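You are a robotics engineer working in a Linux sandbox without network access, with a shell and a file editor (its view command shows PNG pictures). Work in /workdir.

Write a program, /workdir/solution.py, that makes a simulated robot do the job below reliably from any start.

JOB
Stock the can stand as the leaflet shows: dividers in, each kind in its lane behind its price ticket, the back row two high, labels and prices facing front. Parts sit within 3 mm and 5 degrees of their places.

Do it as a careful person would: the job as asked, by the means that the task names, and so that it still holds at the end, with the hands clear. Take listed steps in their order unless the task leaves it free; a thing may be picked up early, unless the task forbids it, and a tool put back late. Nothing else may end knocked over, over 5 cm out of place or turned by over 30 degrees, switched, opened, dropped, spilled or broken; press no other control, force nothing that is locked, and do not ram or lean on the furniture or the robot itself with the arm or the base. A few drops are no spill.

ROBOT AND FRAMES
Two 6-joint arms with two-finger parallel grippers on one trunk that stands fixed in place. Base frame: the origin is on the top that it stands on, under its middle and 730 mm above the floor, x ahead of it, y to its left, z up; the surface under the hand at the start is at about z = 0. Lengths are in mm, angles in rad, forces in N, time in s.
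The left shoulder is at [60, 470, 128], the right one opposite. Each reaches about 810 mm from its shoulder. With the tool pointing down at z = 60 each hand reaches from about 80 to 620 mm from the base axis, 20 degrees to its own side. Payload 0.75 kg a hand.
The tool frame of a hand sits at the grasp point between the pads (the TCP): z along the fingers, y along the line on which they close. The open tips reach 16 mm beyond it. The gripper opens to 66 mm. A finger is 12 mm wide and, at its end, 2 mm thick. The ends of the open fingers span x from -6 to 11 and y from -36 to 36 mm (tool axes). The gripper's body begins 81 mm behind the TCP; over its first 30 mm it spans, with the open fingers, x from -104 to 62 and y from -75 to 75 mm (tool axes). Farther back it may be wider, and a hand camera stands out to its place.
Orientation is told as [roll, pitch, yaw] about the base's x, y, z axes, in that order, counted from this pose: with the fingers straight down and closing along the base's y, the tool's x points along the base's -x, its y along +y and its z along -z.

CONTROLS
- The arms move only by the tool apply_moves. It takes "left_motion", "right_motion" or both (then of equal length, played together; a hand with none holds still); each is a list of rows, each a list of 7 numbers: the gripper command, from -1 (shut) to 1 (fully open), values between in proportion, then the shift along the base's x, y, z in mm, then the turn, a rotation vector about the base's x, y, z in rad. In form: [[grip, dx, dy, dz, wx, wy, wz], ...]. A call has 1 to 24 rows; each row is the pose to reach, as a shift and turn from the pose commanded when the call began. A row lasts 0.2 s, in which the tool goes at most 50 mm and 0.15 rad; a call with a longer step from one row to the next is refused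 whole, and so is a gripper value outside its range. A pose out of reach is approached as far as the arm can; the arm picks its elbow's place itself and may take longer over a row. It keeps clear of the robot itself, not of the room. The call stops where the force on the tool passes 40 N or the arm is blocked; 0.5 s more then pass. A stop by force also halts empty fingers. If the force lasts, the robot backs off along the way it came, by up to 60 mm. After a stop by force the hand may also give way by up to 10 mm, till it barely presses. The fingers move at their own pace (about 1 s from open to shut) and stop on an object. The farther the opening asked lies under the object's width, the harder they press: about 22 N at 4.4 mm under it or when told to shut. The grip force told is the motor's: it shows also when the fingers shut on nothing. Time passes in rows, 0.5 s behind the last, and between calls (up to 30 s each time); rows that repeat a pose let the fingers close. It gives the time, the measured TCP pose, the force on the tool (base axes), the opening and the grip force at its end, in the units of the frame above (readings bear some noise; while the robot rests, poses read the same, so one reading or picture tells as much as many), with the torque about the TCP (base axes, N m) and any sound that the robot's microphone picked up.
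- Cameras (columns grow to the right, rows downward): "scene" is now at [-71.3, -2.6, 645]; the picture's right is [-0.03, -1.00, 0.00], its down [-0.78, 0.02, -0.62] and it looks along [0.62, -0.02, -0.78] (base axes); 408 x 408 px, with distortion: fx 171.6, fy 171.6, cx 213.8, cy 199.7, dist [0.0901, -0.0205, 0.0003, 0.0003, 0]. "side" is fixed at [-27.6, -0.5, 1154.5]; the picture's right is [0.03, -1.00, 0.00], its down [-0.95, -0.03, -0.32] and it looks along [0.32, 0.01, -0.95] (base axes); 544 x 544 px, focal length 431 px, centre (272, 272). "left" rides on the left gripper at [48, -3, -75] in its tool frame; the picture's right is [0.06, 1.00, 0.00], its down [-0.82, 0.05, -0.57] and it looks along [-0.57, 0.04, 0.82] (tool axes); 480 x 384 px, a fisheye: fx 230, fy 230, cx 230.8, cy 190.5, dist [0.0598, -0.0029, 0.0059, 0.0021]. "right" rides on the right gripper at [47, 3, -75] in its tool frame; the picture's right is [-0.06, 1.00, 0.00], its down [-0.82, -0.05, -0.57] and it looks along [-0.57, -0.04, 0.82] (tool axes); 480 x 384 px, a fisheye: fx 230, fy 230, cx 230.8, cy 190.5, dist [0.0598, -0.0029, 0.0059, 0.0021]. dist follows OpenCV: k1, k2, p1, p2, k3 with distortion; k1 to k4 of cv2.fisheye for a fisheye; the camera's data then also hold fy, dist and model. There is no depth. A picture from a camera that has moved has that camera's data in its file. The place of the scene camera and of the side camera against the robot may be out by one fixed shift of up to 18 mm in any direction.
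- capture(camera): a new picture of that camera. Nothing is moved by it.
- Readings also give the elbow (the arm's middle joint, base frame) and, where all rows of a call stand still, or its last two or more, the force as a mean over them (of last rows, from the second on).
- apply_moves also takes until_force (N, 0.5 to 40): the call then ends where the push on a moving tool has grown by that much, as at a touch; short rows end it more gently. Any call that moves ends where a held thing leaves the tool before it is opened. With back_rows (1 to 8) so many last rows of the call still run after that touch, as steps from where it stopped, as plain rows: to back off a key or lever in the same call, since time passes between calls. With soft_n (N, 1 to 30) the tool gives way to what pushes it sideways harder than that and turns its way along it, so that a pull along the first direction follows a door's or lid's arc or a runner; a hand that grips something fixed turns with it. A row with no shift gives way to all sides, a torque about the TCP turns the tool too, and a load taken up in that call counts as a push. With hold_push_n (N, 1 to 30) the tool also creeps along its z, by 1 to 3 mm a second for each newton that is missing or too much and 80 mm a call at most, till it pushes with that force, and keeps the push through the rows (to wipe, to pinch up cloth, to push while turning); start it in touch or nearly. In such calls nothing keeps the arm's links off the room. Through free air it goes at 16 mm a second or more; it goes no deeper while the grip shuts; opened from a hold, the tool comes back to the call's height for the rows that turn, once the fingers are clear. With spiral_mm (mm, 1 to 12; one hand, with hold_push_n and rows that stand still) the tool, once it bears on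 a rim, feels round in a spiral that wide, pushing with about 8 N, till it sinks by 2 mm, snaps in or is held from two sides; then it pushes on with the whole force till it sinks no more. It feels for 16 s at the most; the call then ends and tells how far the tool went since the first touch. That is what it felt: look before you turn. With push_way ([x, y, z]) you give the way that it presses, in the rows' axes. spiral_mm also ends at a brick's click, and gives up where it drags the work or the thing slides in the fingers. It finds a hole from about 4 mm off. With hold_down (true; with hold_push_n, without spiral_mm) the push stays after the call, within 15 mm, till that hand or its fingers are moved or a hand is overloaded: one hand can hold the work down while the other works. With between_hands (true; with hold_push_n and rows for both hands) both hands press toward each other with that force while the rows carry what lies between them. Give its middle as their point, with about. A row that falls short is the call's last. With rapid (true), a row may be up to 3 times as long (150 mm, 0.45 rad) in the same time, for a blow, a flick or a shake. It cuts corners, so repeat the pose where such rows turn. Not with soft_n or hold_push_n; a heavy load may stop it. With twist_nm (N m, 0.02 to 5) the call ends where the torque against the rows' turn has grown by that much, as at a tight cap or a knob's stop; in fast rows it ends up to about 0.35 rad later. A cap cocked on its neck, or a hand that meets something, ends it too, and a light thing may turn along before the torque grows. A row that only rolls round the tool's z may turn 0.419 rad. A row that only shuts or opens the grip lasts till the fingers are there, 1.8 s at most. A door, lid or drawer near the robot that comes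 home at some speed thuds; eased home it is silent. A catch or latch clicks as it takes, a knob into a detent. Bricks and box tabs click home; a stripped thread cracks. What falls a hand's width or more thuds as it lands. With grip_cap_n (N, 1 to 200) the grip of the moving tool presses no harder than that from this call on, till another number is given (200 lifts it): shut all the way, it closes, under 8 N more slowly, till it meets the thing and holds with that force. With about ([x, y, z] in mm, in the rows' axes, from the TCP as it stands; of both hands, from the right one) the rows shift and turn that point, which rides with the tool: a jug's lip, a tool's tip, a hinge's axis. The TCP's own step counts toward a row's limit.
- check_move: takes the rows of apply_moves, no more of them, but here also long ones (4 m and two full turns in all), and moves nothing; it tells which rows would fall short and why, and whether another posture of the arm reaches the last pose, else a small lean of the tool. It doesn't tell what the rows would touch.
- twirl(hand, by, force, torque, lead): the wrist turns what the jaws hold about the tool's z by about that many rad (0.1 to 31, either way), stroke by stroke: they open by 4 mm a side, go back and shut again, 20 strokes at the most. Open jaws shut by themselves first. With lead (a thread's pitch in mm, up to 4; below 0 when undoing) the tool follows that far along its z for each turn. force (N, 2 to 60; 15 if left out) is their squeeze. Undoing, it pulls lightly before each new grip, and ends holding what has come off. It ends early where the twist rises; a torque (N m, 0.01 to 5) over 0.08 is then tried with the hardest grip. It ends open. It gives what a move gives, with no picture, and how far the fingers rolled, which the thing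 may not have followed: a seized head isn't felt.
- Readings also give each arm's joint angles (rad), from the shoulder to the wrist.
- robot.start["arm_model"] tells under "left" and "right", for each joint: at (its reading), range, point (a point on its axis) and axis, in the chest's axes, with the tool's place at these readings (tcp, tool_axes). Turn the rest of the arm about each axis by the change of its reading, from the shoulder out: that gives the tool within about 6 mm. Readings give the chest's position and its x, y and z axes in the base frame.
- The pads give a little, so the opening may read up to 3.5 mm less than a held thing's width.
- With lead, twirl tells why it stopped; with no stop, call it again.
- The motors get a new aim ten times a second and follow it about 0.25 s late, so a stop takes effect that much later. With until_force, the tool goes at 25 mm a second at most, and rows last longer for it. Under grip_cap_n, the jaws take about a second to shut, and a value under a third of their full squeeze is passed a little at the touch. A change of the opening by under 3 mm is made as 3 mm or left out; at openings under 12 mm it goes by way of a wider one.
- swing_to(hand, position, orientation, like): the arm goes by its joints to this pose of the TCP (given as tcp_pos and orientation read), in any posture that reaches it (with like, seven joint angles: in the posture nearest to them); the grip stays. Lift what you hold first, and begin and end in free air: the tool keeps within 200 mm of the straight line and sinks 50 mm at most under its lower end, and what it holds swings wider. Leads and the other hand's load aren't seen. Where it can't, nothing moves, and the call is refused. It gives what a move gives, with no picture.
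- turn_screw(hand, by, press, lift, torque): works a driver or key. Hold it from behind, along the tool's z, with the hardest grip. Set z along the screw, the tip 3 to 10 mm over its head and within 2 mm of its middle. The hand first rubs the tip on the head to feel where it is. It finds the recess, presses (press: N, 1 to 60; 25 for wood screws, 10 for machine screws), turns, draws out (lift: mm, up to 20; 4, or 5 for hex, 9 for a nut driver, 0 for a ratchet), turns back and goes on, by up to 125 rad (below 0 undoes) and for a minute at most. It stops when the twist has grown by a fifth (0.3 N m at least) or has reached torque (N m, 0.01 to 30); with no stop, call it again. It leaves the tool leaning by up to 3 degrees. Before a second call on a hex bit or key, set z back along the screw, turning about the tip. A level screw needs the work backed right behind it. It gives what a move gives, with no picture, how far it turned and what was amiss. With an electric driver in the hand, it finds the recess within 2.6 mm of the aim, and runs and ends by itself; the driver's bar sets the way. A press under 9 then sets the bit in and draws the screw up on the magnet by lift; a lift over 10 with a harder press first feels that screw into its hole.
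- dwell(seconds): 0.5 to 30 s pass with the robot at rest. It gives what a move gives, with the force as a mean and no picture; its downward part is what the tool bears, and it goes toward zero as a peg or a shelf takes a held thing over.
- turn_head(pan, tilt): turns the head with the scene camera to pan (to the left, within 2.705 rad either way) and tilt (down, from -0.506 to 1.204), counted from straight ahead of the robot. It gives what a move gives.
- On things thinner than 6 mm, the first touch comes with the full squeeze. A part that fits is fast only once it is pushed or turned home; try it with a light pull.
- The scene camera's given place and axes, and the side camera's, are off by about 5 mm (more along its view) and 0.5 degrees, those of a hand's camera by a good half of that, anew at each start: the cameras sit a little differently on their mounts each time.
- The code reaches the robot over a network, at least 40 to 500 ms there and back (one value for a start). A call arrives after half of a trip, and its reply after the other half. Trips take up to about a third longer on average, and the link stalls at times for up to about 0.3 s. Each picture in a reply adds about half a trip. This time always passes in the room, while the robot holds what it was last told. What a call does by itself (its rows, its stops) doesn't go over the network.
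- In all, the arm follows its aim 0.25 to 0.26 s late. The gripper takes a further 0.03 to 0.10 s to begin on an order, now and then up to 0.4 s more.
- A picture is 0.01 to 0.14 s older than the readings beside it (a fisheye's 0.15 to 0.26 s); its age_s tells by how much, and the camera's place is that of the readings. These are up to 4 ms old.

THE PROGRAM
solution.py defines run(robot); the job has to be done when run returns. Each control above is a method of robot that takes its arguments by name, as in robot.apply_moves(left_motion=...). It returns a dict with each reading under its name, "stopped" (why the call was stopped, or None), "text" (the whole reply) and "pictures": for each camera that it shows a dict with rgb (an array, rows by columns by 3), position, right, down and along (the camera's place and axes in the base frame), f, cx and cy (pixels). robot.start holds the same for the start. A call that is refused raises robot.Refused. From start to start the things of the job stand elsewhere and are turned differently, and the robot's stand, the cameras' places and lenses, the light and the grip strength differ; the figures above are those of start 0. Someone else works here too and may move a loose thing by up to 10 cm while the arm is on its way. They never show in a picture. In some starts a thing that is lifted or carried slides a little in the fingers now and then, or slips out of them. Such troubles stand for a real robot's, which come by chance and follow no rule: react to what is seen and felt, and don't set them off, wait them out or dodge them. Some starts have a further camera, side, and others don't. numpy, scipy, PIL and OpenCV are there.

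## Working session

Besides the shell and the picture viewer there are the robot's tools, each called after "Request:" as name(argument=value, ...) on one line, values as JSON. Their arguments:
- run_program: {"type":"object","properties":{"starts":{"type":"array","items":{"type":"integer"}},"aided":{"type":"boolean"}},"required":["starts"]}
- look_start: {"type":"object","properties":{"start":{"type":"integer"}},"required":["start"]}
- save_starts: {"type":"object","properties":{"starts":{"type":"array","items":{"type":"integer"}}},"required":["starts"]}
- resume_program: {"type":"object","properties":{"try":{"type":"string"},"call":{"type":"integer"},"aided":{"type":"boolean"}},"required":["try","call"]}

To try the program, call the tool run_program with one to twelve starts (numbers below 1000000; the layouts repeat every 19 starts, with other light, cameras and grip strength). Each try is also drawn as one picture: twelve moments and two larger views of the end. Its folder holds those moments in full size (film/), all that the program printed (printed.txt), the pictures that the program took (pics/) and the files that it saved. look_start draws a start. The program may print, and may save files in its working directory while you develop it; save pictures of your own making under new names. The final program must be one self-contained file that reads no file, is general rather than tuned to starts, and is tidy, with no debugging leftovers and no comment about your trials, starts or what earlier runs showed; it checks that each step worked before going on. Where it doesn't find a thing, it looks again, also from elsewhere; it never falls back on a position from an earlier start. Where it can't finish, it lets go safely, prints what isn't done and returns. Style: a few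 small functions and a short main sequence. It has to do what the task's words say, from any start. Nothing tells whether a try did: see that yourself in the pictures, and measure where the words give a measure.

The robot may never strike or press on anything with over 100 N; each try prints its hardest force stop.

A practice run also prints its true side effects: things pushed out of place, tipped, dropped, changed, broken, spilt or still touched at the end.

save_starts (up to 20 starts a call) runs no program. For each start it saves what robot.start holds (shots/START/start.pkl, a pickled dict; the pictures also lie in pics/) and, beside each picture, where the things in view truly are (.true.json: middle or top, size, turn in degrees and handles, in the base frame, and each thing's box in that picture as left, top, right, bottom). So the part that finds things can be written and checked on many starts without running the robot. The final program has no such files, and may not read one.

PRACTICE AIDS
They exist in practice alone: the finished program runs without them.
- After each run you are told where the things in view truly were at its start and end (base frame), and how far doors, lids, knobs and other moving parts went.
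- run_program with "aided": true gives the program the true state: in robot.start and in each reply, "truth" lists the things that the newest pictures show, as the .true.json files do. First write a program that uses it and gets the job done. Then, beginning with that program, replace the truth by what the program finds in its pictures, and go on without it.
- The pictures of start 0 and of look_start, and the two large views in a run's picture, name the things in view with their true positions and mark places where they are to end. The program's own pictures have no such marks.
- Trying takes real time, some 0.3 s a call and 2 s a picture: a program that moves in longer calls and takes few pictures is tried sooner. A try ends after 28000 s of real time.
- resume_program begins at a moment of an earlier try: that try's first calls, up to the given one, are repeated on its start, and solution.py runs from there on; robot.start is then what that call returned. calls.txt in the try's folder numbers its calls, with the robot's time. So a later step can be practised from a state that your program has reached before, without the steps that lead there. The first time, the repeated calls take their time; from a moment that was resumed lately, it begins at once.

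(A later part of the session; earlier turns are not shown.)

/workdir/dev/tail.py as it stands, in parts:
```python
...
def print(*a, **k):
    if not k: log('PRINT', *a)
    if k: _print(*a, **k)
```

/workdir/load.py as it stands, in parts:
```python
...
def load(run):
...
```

Request:
run_program(starts=[55,56,57,58,60,61], aided=true)

```text
start 55: the program ran to its end; ended at 2373 s after 1050 calls; force stops 0; side effects: none; picture: runs/032_start55/film.png
truly, at the start (base frame, mm): divider middle [400.0, 226.0, 52.0], turned -100.0 degrees; divider middle [395.0, 198.0, 52.0], turned -100.0 degrees; divider middle [390.0, 170.0, 52.0], turned -100.0 degrees; blue price ticket middle [254.0, -232.0, 27.0], turned -55.0 degrees; yellow price ticket middle [189.0, -278.0, 27.0], turned -55.0 degrees; red price ticket middle [287.0, -209.0, 27.0], turned -55.0 degrees; green price ticket middle [222.0, -255.0, 27.0], turned -55.0 degrees; herring can middle [296.0, 443.0, 48.0], turned -68.0 degrees; pineapple can middle [308.0, -479.0, 48.0], turned -58.0 degrees; tomato paste can middle [361.0, 345.0, 48.0], turned -100.0 degrees; baked beans can middle [391.0, -481.0, 48.0], turned -115.0 degrees; herring can middle [442.0, 328.0, 48.0], turned -151.0 degrees; pineapple can middle [476.0, -400.0, 48.0], turned -104.0 degrees; tomato paste can middle [377.0, 426.0, 48.0], turned -112.0 degrees; baked beans can middle [474.0, -483.0, 48.0], turned -141.0 degrees; herring can middle [459.0, 409.0, 48.0], turned -151.0 degrees
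truly, at the end (base frame, mm): divider middle [388.0, -30.0, 53.0], turned -90.0 degrees; divider middle [388.0, 38.0, 53.0], turned -90.0 degrees; divider middle [388.0, -98.0, 53.0], turned -90.0 degrees; blue price ticket middle [306.0, 71.0, 34.0], turned -90.0 degrees; yellow price ticket middle [307.0, 4.0, 34.0], turned -90.0 degrees; red price ticket middle [307.0, -64.0, 34.0], turned -90.0 degrees; green price ticket middle [307.0, -133.0, 34.0], turned -90.0 degrees; herring can middle [428.0, 71.0, 181.0], turned -89.0 degrees; pineapple can middle [427.0, 4.0, 97.0], turned -89.0 degrees; tomato paste can middle [347.0, -64.0, 62.0], turned -89.0 degrees; baked beans can middle [427.0, -133.0, 97.0], turned -90.0 degrees; herring can middle [428.0, 71.0, 97.0], turned -90.0 degrees; pineapple can middle [347.0, 3.0, 62.0], turned -89.0 degrees; tomato paste can middle [429.0, -64.0, 181.0], turned -91.0 degrees; baked beans can middle [427.0, -133.0, 181.0], turned -90.0 degrees; herring can middle [347.0, 73.0, 62.0], turned -91.0 degrees

start 56: the program ran to its end; ended at 2420 s after 1297 calls; force stops 0; side effects: none; picture: runs/032_start56/film.png
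truly, at the start (base frame, mm): divider middle [393.0, 224.0, 52.0], turned -107.0 degrees; divider middle [385.0, 197.0, 52.0], turned -107.0 degrees; divider middle [377.0, 171.0, 52.0], turned -107.0 degrees; blue price ticket middle [325.0, -261.0, 27.0], turned -96.0 degrees; yellow price ticket middle [245.0, -252.0, 27.0], turned -96.0 degrees; red price ticket middle [364.0, -265.0, 27.0], turned -96.0 degrees; green price ticket middle [285.0, -257.0, 27.0], turned -96.0 degrees; herring can middle [207.0, 436.0, 48.0], turned -66.0 degrees; pineapple can middle [236.0, -466.0, 48.0], turned -59.0 degrees; tomato paste can middle [275.0, 340.0, 48.0], turned -98.0 degrees; baked beans can middle [319.0, -470.0, 48.0], turned -116.0 degrees; herring can middle [357.0, 325.0, 48.0], turned -149.0 degrees; pineapple can middle [406.0, -390.0, 48.0], turned -106.0 degrees; tomato paste can middle [289.0, 422.0, 48.0], turned -110.0 degrees; baked beans can middle [402.0, -473.0, 48.0], turned -143.0 degrees; herring can middle [371.0, 407.0, 48.0], turned -150.0 degrees
truly, at the end (base frame, mm): divider middle [388.0, 38.0, 53.0], turned -90.0 degrees; divider middle [388.0, -98.0, 53.0], turned -90.0 degrees; divider middle [388.0, -30.0, 53.0], turned -90.0 degrees; blue price ticket middle [307.0, 71.0, 34.0], turned -90.0 degrees; yellow price ticket middle [306.0, 4.0, 34.0], turned -90.0 degrees; red price ticket middle [305.0, -65.0, 34.0], turned -90.0 degrees; green price ticket middle [307.0, -131.0, 34.0], turned -90.0 degrees; herring can middle [427.0, 72.0, 181.0], turned -90.0 degrees; pineapple can middle [426.0, 5.0, 181.0], turned -89.0 degrees; tomato paste can middle [347.0, -65.0, 62.0], turned -90.0 degrees; baked beans can middle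 [426.0, -133.0, 97.0], turned -90.0 degrees; herring can middle [426.0, 73.0, 97.0], turned -90.0 degrees; pineapple can middle [347.0, 3.0, 62.0], turned -89.0 degrees; tomato paste can middle [426.0, -64.0, 181.0], turned -90.0 degrees; baked beans can middle [347.0, -134.0, 62.0], turned -91.0 degrees; herring can middle [346.0, 73.0, 62.0], turned -90.0 degrees

start 57: the program ran to its end; ended at 2151 s after 971 calls; force stops 0; side effects: none; picture: runs/032_start57/film.png
truly, at the start (base frame, mm): divider middle [401.0, 224.0, 52.0], turned -102.0 degrees; divider middle [395.0, 197.0, 52.0], turned -102.0 degrees; divider middle [390.0, 169.0, 52.0], turned -102.0 degrees; blue price ticket middle [357.0, -236.0, 27.0], turned -107.0 degrees; yellow price ticket middle [280.0, -213.0, 27.0], turned -107.0 degrees; red price ticket middle [395.0, -248.0, 27.0], turned -107.0 degrees; green price ticket middle [318.0, -225.0, 27.0], turned -107.0 degrees; herring can middle [222.0, 390.0, 48.0], turned -57.0 degrees; pineapple can middle [353.0, -453.0, 48.0], turned -62.0 degrees; tomato paste can middle [303.0, 306.0, 48.0], turned -89.0 degrees; baked beans can middle [436.0, -462.0, 48.0], turned -120.0 degrees; herring can middle [386.0, 305.0, 48.0], turned -140.0 degrees; pineapple can middle [527.0, -388.0, 48.0], turned -109.0 degrees; tomato paste can middle [305.0, 389.0, 48.0], turned -101.0 degrees; baked beans can middle [518.0, -471.0, 48.0], turned -146.0 degrees; herring can middle [388.0, 388.0, 48.0], turned -140.0 degrees
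truly, at the end (base frame, mm): divider middle [388.0, -30.0, 53.0], turned -90.0 degrees; divider middle [388.0, 38.0, 53.0], turned -90.0 degrees; divider middle [388.0, -98.0, 53.0], turned -90.0 degrees; blue price ticket middle [306.0, 71.0, 34.0], turned -90.0 degrees; yellow price ticket middle [306.0, 4.0, 34.0], turned -90.0 degrees; red price ticket middle [305.0, -65.0, 34.0], turned -90.0 degrees; green price ticket middle [306.0, -133.0, 34.0], turned -90.0 degrees; herring can middle [428.0, 71.0, 181.0], turned -89.0 degrees; pineapple can middle [427.0, 4.0, 97.0], turned -89.0 degrees; tomato paste can middle [348.0, -64.0, 62.0], turned -90.0 degrees; baked beans can middle [347.0, -132.0, 62.0], turned -91.0 degrees; herring can middle [427.0, 72.0, 97.0], turned -90.0 degrees; pineapple can middle [347.0, 4.0, 62.0], turned -89.0 degrees; tomato paste can middle [427.0, -64.0, 181.0], turned -90.0 degrees; baked beans can middle [428.0, -133.0, 97.0], turned -91.0 degrees; herring can middle [347.0, 74.0, 62.0], turned -91.0 degrees

start 58: the program ran to its end; ended at 2256 s after 1176 calls; force stops 0; side effects: none; picture: runs/032_start58/film.png
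truly, at the start (base frame, mm): divider middle [371.0, 228.0, 52.0], turned -79.0 degrees; divider middle [377.0, 201.0, 52.0], turned -79.0 degrees; divider middle [382.0, 173.0, 52.0], turned -79.0 degrees; blue price ticket middle [284.0, -231.0, 27.0], turned -102.0 degrees; yellow price ticket middle [206.0, -214.0, 27.0], turned -102.0 degrees; red price ticket middle [323.0, -239.0, 27.0], turned -102.0 degrees; green price ticket middle [245.0, -223.0, 27.0], turned -102.0 degrees; herring can middle [249.0, 425.0, 48.0], turned -63.0 degrees; pineapple can middle [241.0, -489.0, 48.0], turned -50.0 degrees; tomato paste can middle [322.0, 333.0, 48.0], turned -95.0 degrees; baked beans can middle [323.0, -480.0, 48.0], turned -107.0 degrees; herring can middle [405.0, 324.0, 48.0], turned -145.0 degrees; pineapple can middle [396.0, -388.0, 48.0], turned -96.0 degrees; tomato paste can middle [331.0, 415.0, 48.0], turned -106.0 degrees; baked beans can middle [406.0, -470.0, 48.0], turned -133.0 degrees; herring can middle [414.0, 406.0, 48.0], turned -146.0 degrees
truly, at the end (base frame, mm): divider middle [388.0, -98.0, 53.0], turned -90.0 degrees; divider middle [388.0, 38.0, 53.0], turned -90.0 degrees; divider middle [388.0, -30.0, 53.0], turned -90.0 degrees; blue price ticket middle [306.0, 72.0, 34.0], turned -90.0 degrees; yellow price ticket middle [305.0, 3.0, 34.0], turned -90.0 degrees; red price ticket middle [306.0, -64.0, 34.0], turned -90.0 degrees; green price ticket middle [306.0, -132.0, 34.0], turned -90.0 degrees; herring can middle [428.0, 72.0, 181.0], turned -90.0 degrees; pineapple can middle [427.0, 5.0, 97.0], turned -90.0 degrees; tomato paste can middle [346.0, -65.0, 62.0], turned -91.0 degrees; baked beans can middle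 [427.0, -132.0, 181.0], turned -91.0 degrees; herring can middle [427.0, 72.0, 97.0], turned -89.0 degrees; pineapple can middle [347.0, 3.0, 62.0], turned -89.0 degrees; tomato paste can middle [427.0, -64.0, 181.0], turned -91.0 degrees; baked beans can middle [347.0, -132.0, 62.0], turned -91.0 degrees; herring can middle [347.0, 74.0, 62.0], turned -90.0 degrees

start 60: the program ran to its end; ended at 2754 s after 1323 calls; force stops 0; side effects: cs paste front on the floor; picture: runs/032_start60/film.png
truly, at the start (base frame, mm): divider middle [305.0, 256.0, 52.0], turned -93.0 degrees; divider middle [304.0, 228.0, 52.0], turned -93.0 degrees; divider middle [302.0, 200.0, 52.0], turned -93.0 degrees; blue price ticket middle [284.0, -237.0, 27.0], turned -100.0 degrees; yellow price ticket middle [205.0, -223.0, 27.0], turned -100.0 degrees; red price ticket middle [323.0, -244.0, 27.0], turned -100.0 degrees; green price ticket middle [244.0, -230.0, 27.0], turned -100.0 degrees; herring can middle [233.0, 440.0, 48.0], turned -65.0 degrees; pineapple can middle [213.0, -428.0, 48.0], turned -60.0 degrees; tomato paste can middle [304.0, 346.0, 48.0], turned -97.0 degrees; baked beans can middle [296.0, -434.0, 48.0], turned -117.0 degrees; herring can middle [386.0, 334.0, 48.0], turned -147.0 degrees; pineapple can middle [384.0, -357.0, 48.0], turned -107.0 degrees; tomato paste can middle [316.0, 428.0, 48.0], turned -108.0 degrees; baked beans can middle [379.0, -440.0, 48.0], turned -144.0 degrees; herring can middle [398.0, 416.0, 48.0], turned -148.0 degrees
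truly, at the end (base frame, mm): divider middle [338.0, -98.0, 53.0], turned -90.0 degrees; divider middle [338.0, -30.0, 53.0], turned -90.0 degrees; divider middle [338.0, 38.0, 53.0], turned -90.0 degrees; blue price ticket middle [256.0, 71.0, 34.0], turned -90.0 degrees; yellow price ticket middle [256.0, 3.0, 34.0], turned -90.0 degrees; red price ticket middle [257.0, -64.0, 34.0], turned -90.0 degrees; green price ticket middle [255.0, -132.0, 34.0], turned -90.0 degrees; herring can middle [378.0, 72.0, 181.0], turned -90.0 degrees; pineapple can middle [378.0, 4.0, 181.0], turned -89.0 degrees; tomato paste can middle [377.0, -64.0, 97.0], turned -95.0 degrees; baked beans can middle [297.0, -133.0, 62.0], turned -90.0 degrees; herring can middle [298.0, 73.0, 62.0], turned -90.0 degrees; pineapple can middle [377.0, 4.0, 97.0], turned -90.0 degrees; tomato paste can middle [-423.0, -146.0, -703.0], turned -93.0 degrees; baked beans can middle [376.0, -133.0, 97.0], turned -91.0 degrees; herring can middle [378.0, 72.0, 97.0], turned -91.0 degrees

start 61: the program ran to its end; ended at 1924 s after 1015 calls; force stops 0; side effects: none; picture: runs/032_start61/film.png
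truly, at the start (base frame, mm): divider middle [396.0, 179.0, 52.0], turned -95.0 degrees; divider middle [393.0, 151.0, 52.0], turned -95.0 degrees; divider middle [391.0, 123.0, 52.0], turned -95.0 degrees; blue price ticket middle [284.0, -292.0, 27.0], turned -93.0 degrees; yellow price ticket middle [204.0, -288.0, 27.0], turned -93.0 degrees; red price ticket middle [324.0, -294.0, 27.0], turned -93.0 degrees; green price ticket middle [244.0, -290.0, 27.0], turned -93.0 degrees; herring can middle [243.0, 390.0, 48.0], turned -73.0 degrees; pineapple can middle [421.0, -495.0, 48.0], turned -59.0 degrees; tomato paste can middle [299.0, 287.0, 48.0], turned -105.0 degrees; baked beans can middle [504.0, -500.0, 48.0], turned -117.0 degrees; herring can middle [378.0, 264.0, 48.0], turned -156.0 degrees; pineapple can middle [592.0, -421.0, 48.0], turned -106.0 degrees; tomato paste can middle [322.0, 367.0, 48.0], turned -117.0 degrees; baked beans can middle [587.0, -504.0, 48.0], turned -143.0 degrees; herring can middle [402.0, 343.0, 48.0], turned -156.0 degrees
truly, at the end (base frame, mm): divider middle [388.0, -12.0, 53.0], turned -90.0 degrees; divider middle [388.0, -80.0, 53.0], turned -90.0 degrees; divider middle [388.0, -148.0, 53.0], turned -90.0 degrees; blue price ticket middle [305.0, 22.0, 34.0], turned -90.0 degrees; yellow price ticket middle [307.0, -47.0, 34.0], turned -90.0 degrees; red price ticket middle [306.0, -114.0, 34.0], turned -91.0 degrees; green price ticket middle [307.0, -181.0, 34.0], turned -90.0 degrees; herring can middle [427.0, 22.0, 181.0], turned -90.0 degrees; pineapple can middle [347.0, -47.0, 62.0], turned -89.0 degrees; tomato paste can middle [347.0, -114.0, 62.0], turned -90.0 degrees; baked beans can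 middle [427.0, -182.0, 181.0], turned -90.0 degrees; herring can middle [427.0, 23.0, 97.0], turned -90.0 degrees; pineapple can middle [426.0, -45.0, 97.0], turned -89.0 degrees; tomato paste can middle [427.0, -115.0, 181.0], turned -89.0 degrees; baked beans can middle [346.0, -183.0, 62.0], turned -90.0 degrees; herring can middle [347.0, 23.0, 62.0], turned -90.0 degrees
```

```bash
cd /workdir; ./dr 032 110; grep -h "Not done" runs/032*/dev.txt
```

```text
## runs/032_start55 [1050 2373s] real 2163 s, cpu 298
[447] DROP yellow can right row 5 of 24 at [170. -344.7 168.9]
[449] DROPPED pineapple can [171.5 -374.2 48. ] tilt 0 yaw -102.0
[554] DROP green can right row 12 of 23 at [81.8 -182.7 121.8]
[556] DROPPED baked beans can [13.2 -265.9 27. ] tilt 90 yaw -72.0
[599] STANDUP green can [18. -265.9 26.8] [-95.3 -30.4 0.5]
[617] STOOD True green can TRUE [221. -114. 44.] yaw 96 tilt 0 z 0.0
[787] DROP red can left row 5 of 22 at [25.1 319.7 55.8]
[789] DROPPED tomato paste can [56.2 390.5 48. ] tilt 0 yaw -112.0
## runs/032_start56 [1297 2420s] real 2392 s, cpu 484
[298] DROP yellow can right row 5 of 24 at [-29.6 -360.6 120.1]
[300] DROPPED pineapple can [-56. -404.1 48. ] tilt 0 yaw -76.0
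[424] DROP green can right row 7 of 19 at [25.2 -158.8 107.5]
[469] STANDUP green can [44.3 -176.1 55.6] [5.2 43.7 89.8]
[486] STOOD True green can 
[707] DROP red can left row 12 of 21 at [-70.8 109.1 58.6]
[709] DROPPED tomato paste can [-162.8 230.5 27. ] tilt 90 yaw -120.0
[751] STANDUP red can [-158.8 228.4 25.8] [-86.3 50.4 -3. ]
[773] STOOD True red can TRUE [222. 52. 44.] yaw 207 tilt 0 z 0.0
[853] PRINT the lower red can has shifted
[922] PRINT the lower red can has shifted
## runs/032_start57 [971 2151s] real 2209 s, cpu 432
[325] DROP red can left row 5 of 17 at [-75.3 193.3 59. ]
[369] STANDUP red can [-52.5 167.2 26.7] [22.7 -97.4 0.3]
[390] STOOD True red can 
[447] DROP red can right row 12 of 17 at [131.5 -32.3 122.8]
[492] STANDUP red can [34.3 -39.2 64.2] [-66.4 -25.5 70.3]
[511] STOOD True red can 
[590] DROP green can right row 12 of 20 at [146.8 -158.5 123.1]
[592] DROPPED baked beans can [164.4 -210.3 44. ] tilt 0 yaw -110.0
## runs/032_start58 [1176 2256s] real 2454 s, cpu 572
[71] TEXT ['stopped in row 6 (left hand): the held thing left the tool; the commanded pose is now the measured
[362] DROP yellow can right row 14 of 24 at [72.7 -130.8 123. ]
[364] DROPPED pineapple can [160.4 -285.1 26. ] tilt 90 yaw -88.0
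[407] STANDUP yellow can [162.1 -286.4 25.3] [99.9 3.9 0.3]
[429] STOOD True yellow can TRUE [218. -112. 44.] yaw 7 tilt 0 z 0.0
[506] DROP red can left row 14 of 18 at [-74.9 79.2 22.4]
[550] STANDUP red can [-140. 134.6 24.8] [-76.2 64.7 -2.6]
[571] STOOD True red can 
[701] DROP yellow can right row 10 of 24 at [78.6 -191.3 170.4]
[703] DROPPED pineapple can [15.7 -214.5 46. ] tilt 90 yaw -106.0
[746] STANDUP yellow can [13.4 -213.9 46.2] [-95.9 28.1 1.9]
[755] TEXT ['stopped in row 5 (right hand): the held thing left the tool; the commanded pose is now the measur
[800] STANDUP yellow can [2.2 -212.6 44.7] [-95.6 29.3 -2.3]
[818] STOOD True yellow can TRUE [221. -111. 44.] yaw 131 tilt 0 z 0.0
[966] TEXT ['stopped in row 5 (left hand): the held thing left the tool; the commanded pose is now the measure
## runs/032_start60 [1323 2754s] real 2936 s, cpu 757
[381] DROP blue can left row 14 of 20 at [122.6 100.1 125. ]
[383] DROPPED herring can [-149.4 70.3 27. ] tilt 90 yaw -90.0
[425] STANDUP blue can [-146.2 71.5 25.7] [99.9 1.9 3.1]
[448] STOOD True blue can TRUE [172. 51. 44.] yaw -10 tilt 0 z 0.0
[503] DROP blue can left row 5 of 14 at [51.7 103.1 123.2]
[505] DROPPED herring can [-80.1 36.3 27. ] tilt 90 yaw 91.0
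[547] STANDUP blue can [-78. 36.2 25.6] [-100. -0.4 0.2]
[585] STOOD True blue can TRUE [171. -113. 44.] yaw 91 tilt 0 z 0.0
[725] PRINT the blue can is not where it was
[862] DROP red can left row 8 of 22 at [-10.6 244.1 58.7]
[864] DROPPED tomato paste can [-654.9 201.6 -703. ] tilt 90 yaw 87.0
[906] PRINT not all parts were found
[949] PRINT not all parts were found
[1064] PRINT no red can is within reach
[1192] PRINT no red can is within reach
## runs/032_start61 [1015 1924s] real 2022 s, cpu 407
[374] DROP red can left row 10 of 19 at [-76.1 106.7 58.8]
[418] STANDUP red can [-23.8 209. 26.4] [78.4 62. 0.6]
[443] STOOD True red can 
[727] DROP red can right row 8 of 20 at [4.3 -7.8 141.1]
[729] DROPPED tomato paste can [-103.4 -3.5 27. ] tilt 90 yaw -89.0
[772] STANDUP red can [-108.2 -1.9 25.2] [-100. -1.6 -0.2]
[793] STOOD True red can TRUE [219. -161. 44.] yaw 60 tilt 0 z 0.0
[926] DROP blue can left row 12 of 15 at [130.2 102. 166. ]
[928] DROPPED herring can [136.5 99.3 184. ] tilt 7 yaw -86.0
[1323 2754s] PRINT Not done: the red can at [131. -34. 137.] mm in the stand
```

```bash
cd /workdir; python3 - <<'EOF'
from load import *
for run,nm in ('032_start60','tomato'),('032_start56','tomato'):
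    L=load('runs/'+run); last=None
    for r in L['views']:
        for t in r['truth'] or []:
            if nm in t['name'] and abs(t['centre'][2]-97)<2 and abs(t['centre'][1]+64)<8:
                k=(tuple(t['centre']),t['yaw'])
                if k!=last: print(run,r['call'],k)
                last=k
EOF
./lg 032_start60 325 356 "look|glide|nudge" 150; ./lg 032_start56 835 853 "look|glide" 150
```

```text
032_start60 341 ((377.0, -64.0, 97.0), -95.0)
[325] hold sup 0.68 amt 120 op 52.5 step [-0.9 0. 0.1 0. -0.1 -0. ] pose [56.8 375.9 37.3 0. 0.2 -6.2] TRUE [304. 347. 81.] yaw -7 tilt 0 z 37.0
[325] label 0 match 1.09
[325] PUT
[328] hold sup 0.62 amt 131 op 52.1 step [1.4 -0.1 1.4 0.1 -0.1 -0. ] pose [130.6 -32.8 117.5 0.4 0.5 0.2] TRUE [377. -63. 161.] yaw -5 tilt 1 z 116.0
[330] dip 3.1 did [-0.3 0.9 -7.7 0.5 0.1 -0.1] at [133.1 -34.2 103.1 0.2 -0.2 0.2] Fz -6.0
[331] dip -3.0 did [-0.1 -1. 5.2 -0.7 -0.2 -0.1] at [132.9 -35.2 108.3 -0.5 -0.4 0.1] Fz 1.4
[334] hold sup 0.63 amt 69 op 52.1 step [-0.2 -0. 0.3 0.1 -0.1 -0. ] pose [132.1 -35.2 57. 0. -0. -0.1] TRUE [377. -64. 101.] yaw -5 tilt 0 z 57.0
[336] dip 5.3 did [0.5 -0.4 -2.7 -0.1 0. -0. ] at [132.2 -34.5 53.4 0.2 0.3 0.2] Fz 1.0
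[336] LET_GO
[341] sight red can True sup 0.73 amt 52 tint [20 22] pose [132.1 -35.4 52.9 -0. 0. 0.2] step [-0.1 -0.9 0. -0. 0. -0. ] TRUE [377. -64. 97.] yaw -5 t
[341] label 0 match 0.20
[341] ===== green can [131.4 -102.3 52.9]
[341] PLAN green can right head 60 tilt 0 from [132.3 -410.5 5.7 -54. ] to [131.4 -102.3 52.9 0. ]
[344] sight green can True sup 0.68 amt 87 tint [57 64] pose [131.5 -410.1 5.9 -0.1 -0.2 -54. ] step [-0.8 0.4 0.2 -0. -0. -0. ] TRUE [379. -439. 48.]
[344] label 1 match 0.86
[344] TAKE
[346] sight green can True sup 0.58 amt 99 tint [17 20] pose [131.9 -410.4 5.9 -0.1 -0.2 -53. ] step [0.4 -0.3 -0. -0. -0. 0. ] TRUE [379. -439. 48.] 
[352] hold sup 0.60 amt 112 op 52.1 step [-1.8 0. 0.9 -0.1 -1. 0. ] pose [135.5 -410.4 40.6 0.8 -1.5 -52.9] TRUE [381. -440. 83.] yaw -54 tilt 1 z 39.
[352] label 0 match 0.20
[352] PUT
[354] hold sup 0.51 amt 114 op 52.1 step [0.8 -0.4 0.3 0.1 0.5 0. ] pose [130.2 -102.2 119.6 -1. 0.4 0.2] TRUE [376. -131. 163.] yaw -1 tilt 2 z 118.0
[356] dip 3.1 did [0.4 0.6 -6.2 -0.4 0.4 -0. ] at [133.3 -100.6 104.5 0.2 0. -0.1] Fz 2.8
[839] sight red can True sup 0.79 amt 93 tint [60 64] pose [-74.7 81.4 0.3 0. 0. -30. ] step [0.6 -0.4 0.3 0. 0. 0. ] TRUE [222. 51. 44.] yaw -30 tilt
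[839] label 0 match 0.95
[839] PLAN red can right head 60 tilt 28 from [-74.7 81.4 0.3 -30. ] to [131.4 -34.1 136.9 0. ]
[842] sight red can True sup 0.73 amt 94 tint [70 72] pose [-75.5 81.9 1.1 0. 0. -30. ] step [-0.8 0.5 0.8 0. 0. 0. ] TRUE [222. 51. 44.] yaw -30 tilt
[842] label 0 match 1.05
[842] TAKE
[844] sight red can True sup 0.73 amt 122 tint [60 60] pose [-75.6 81.6 1.2 0. 0.1 -30. ] step [-0. -0.3 0.1 0. 0. -0. ] TRUE [222. 51. 44.] yaw -30 t
[849] hold sup 0.71 amt 134 op 52.2 step [-0.5 0.3 0.2 -0.3 0. 0.1] pose [-75.3 82.2 34.3 -0. 0.3 -30.2] TRUE [222. 51. 77.] yaw -30 tilt 0 z 33.0
[849] label 0 match 1.07
[849] PUT
[851] hold sup 0.68 amt 134 op 52.2 step [-0. 0.2 0.4 -0.2 0.1 0.1] pose [132.6 -31.4 166.6 0.4 -0.1 0.4] TRUE [428. -61. 210.] yaw 0 tilt 0 z 166.0
[853] hold sup 0.69 amt 133 op 52.2 step [-0. 0.3 0.1 -0.3 0. 0.2] pose [130.4 -35.9 148.3 -0. -0. 0. ] TRUE [426. -65. 192.] yaw 0 tilt 0 z 148.0
[853] sight red can glimpse sup 0.86 amt 40 tint [50 56] pose [130.5 -36.1 53.1 0. 0. -0. ] step [0.1 -1.5 -0. 0. 0. -0. ] 
[853] PRINT the lower red can has shifted
[853] WITHDRAW
```

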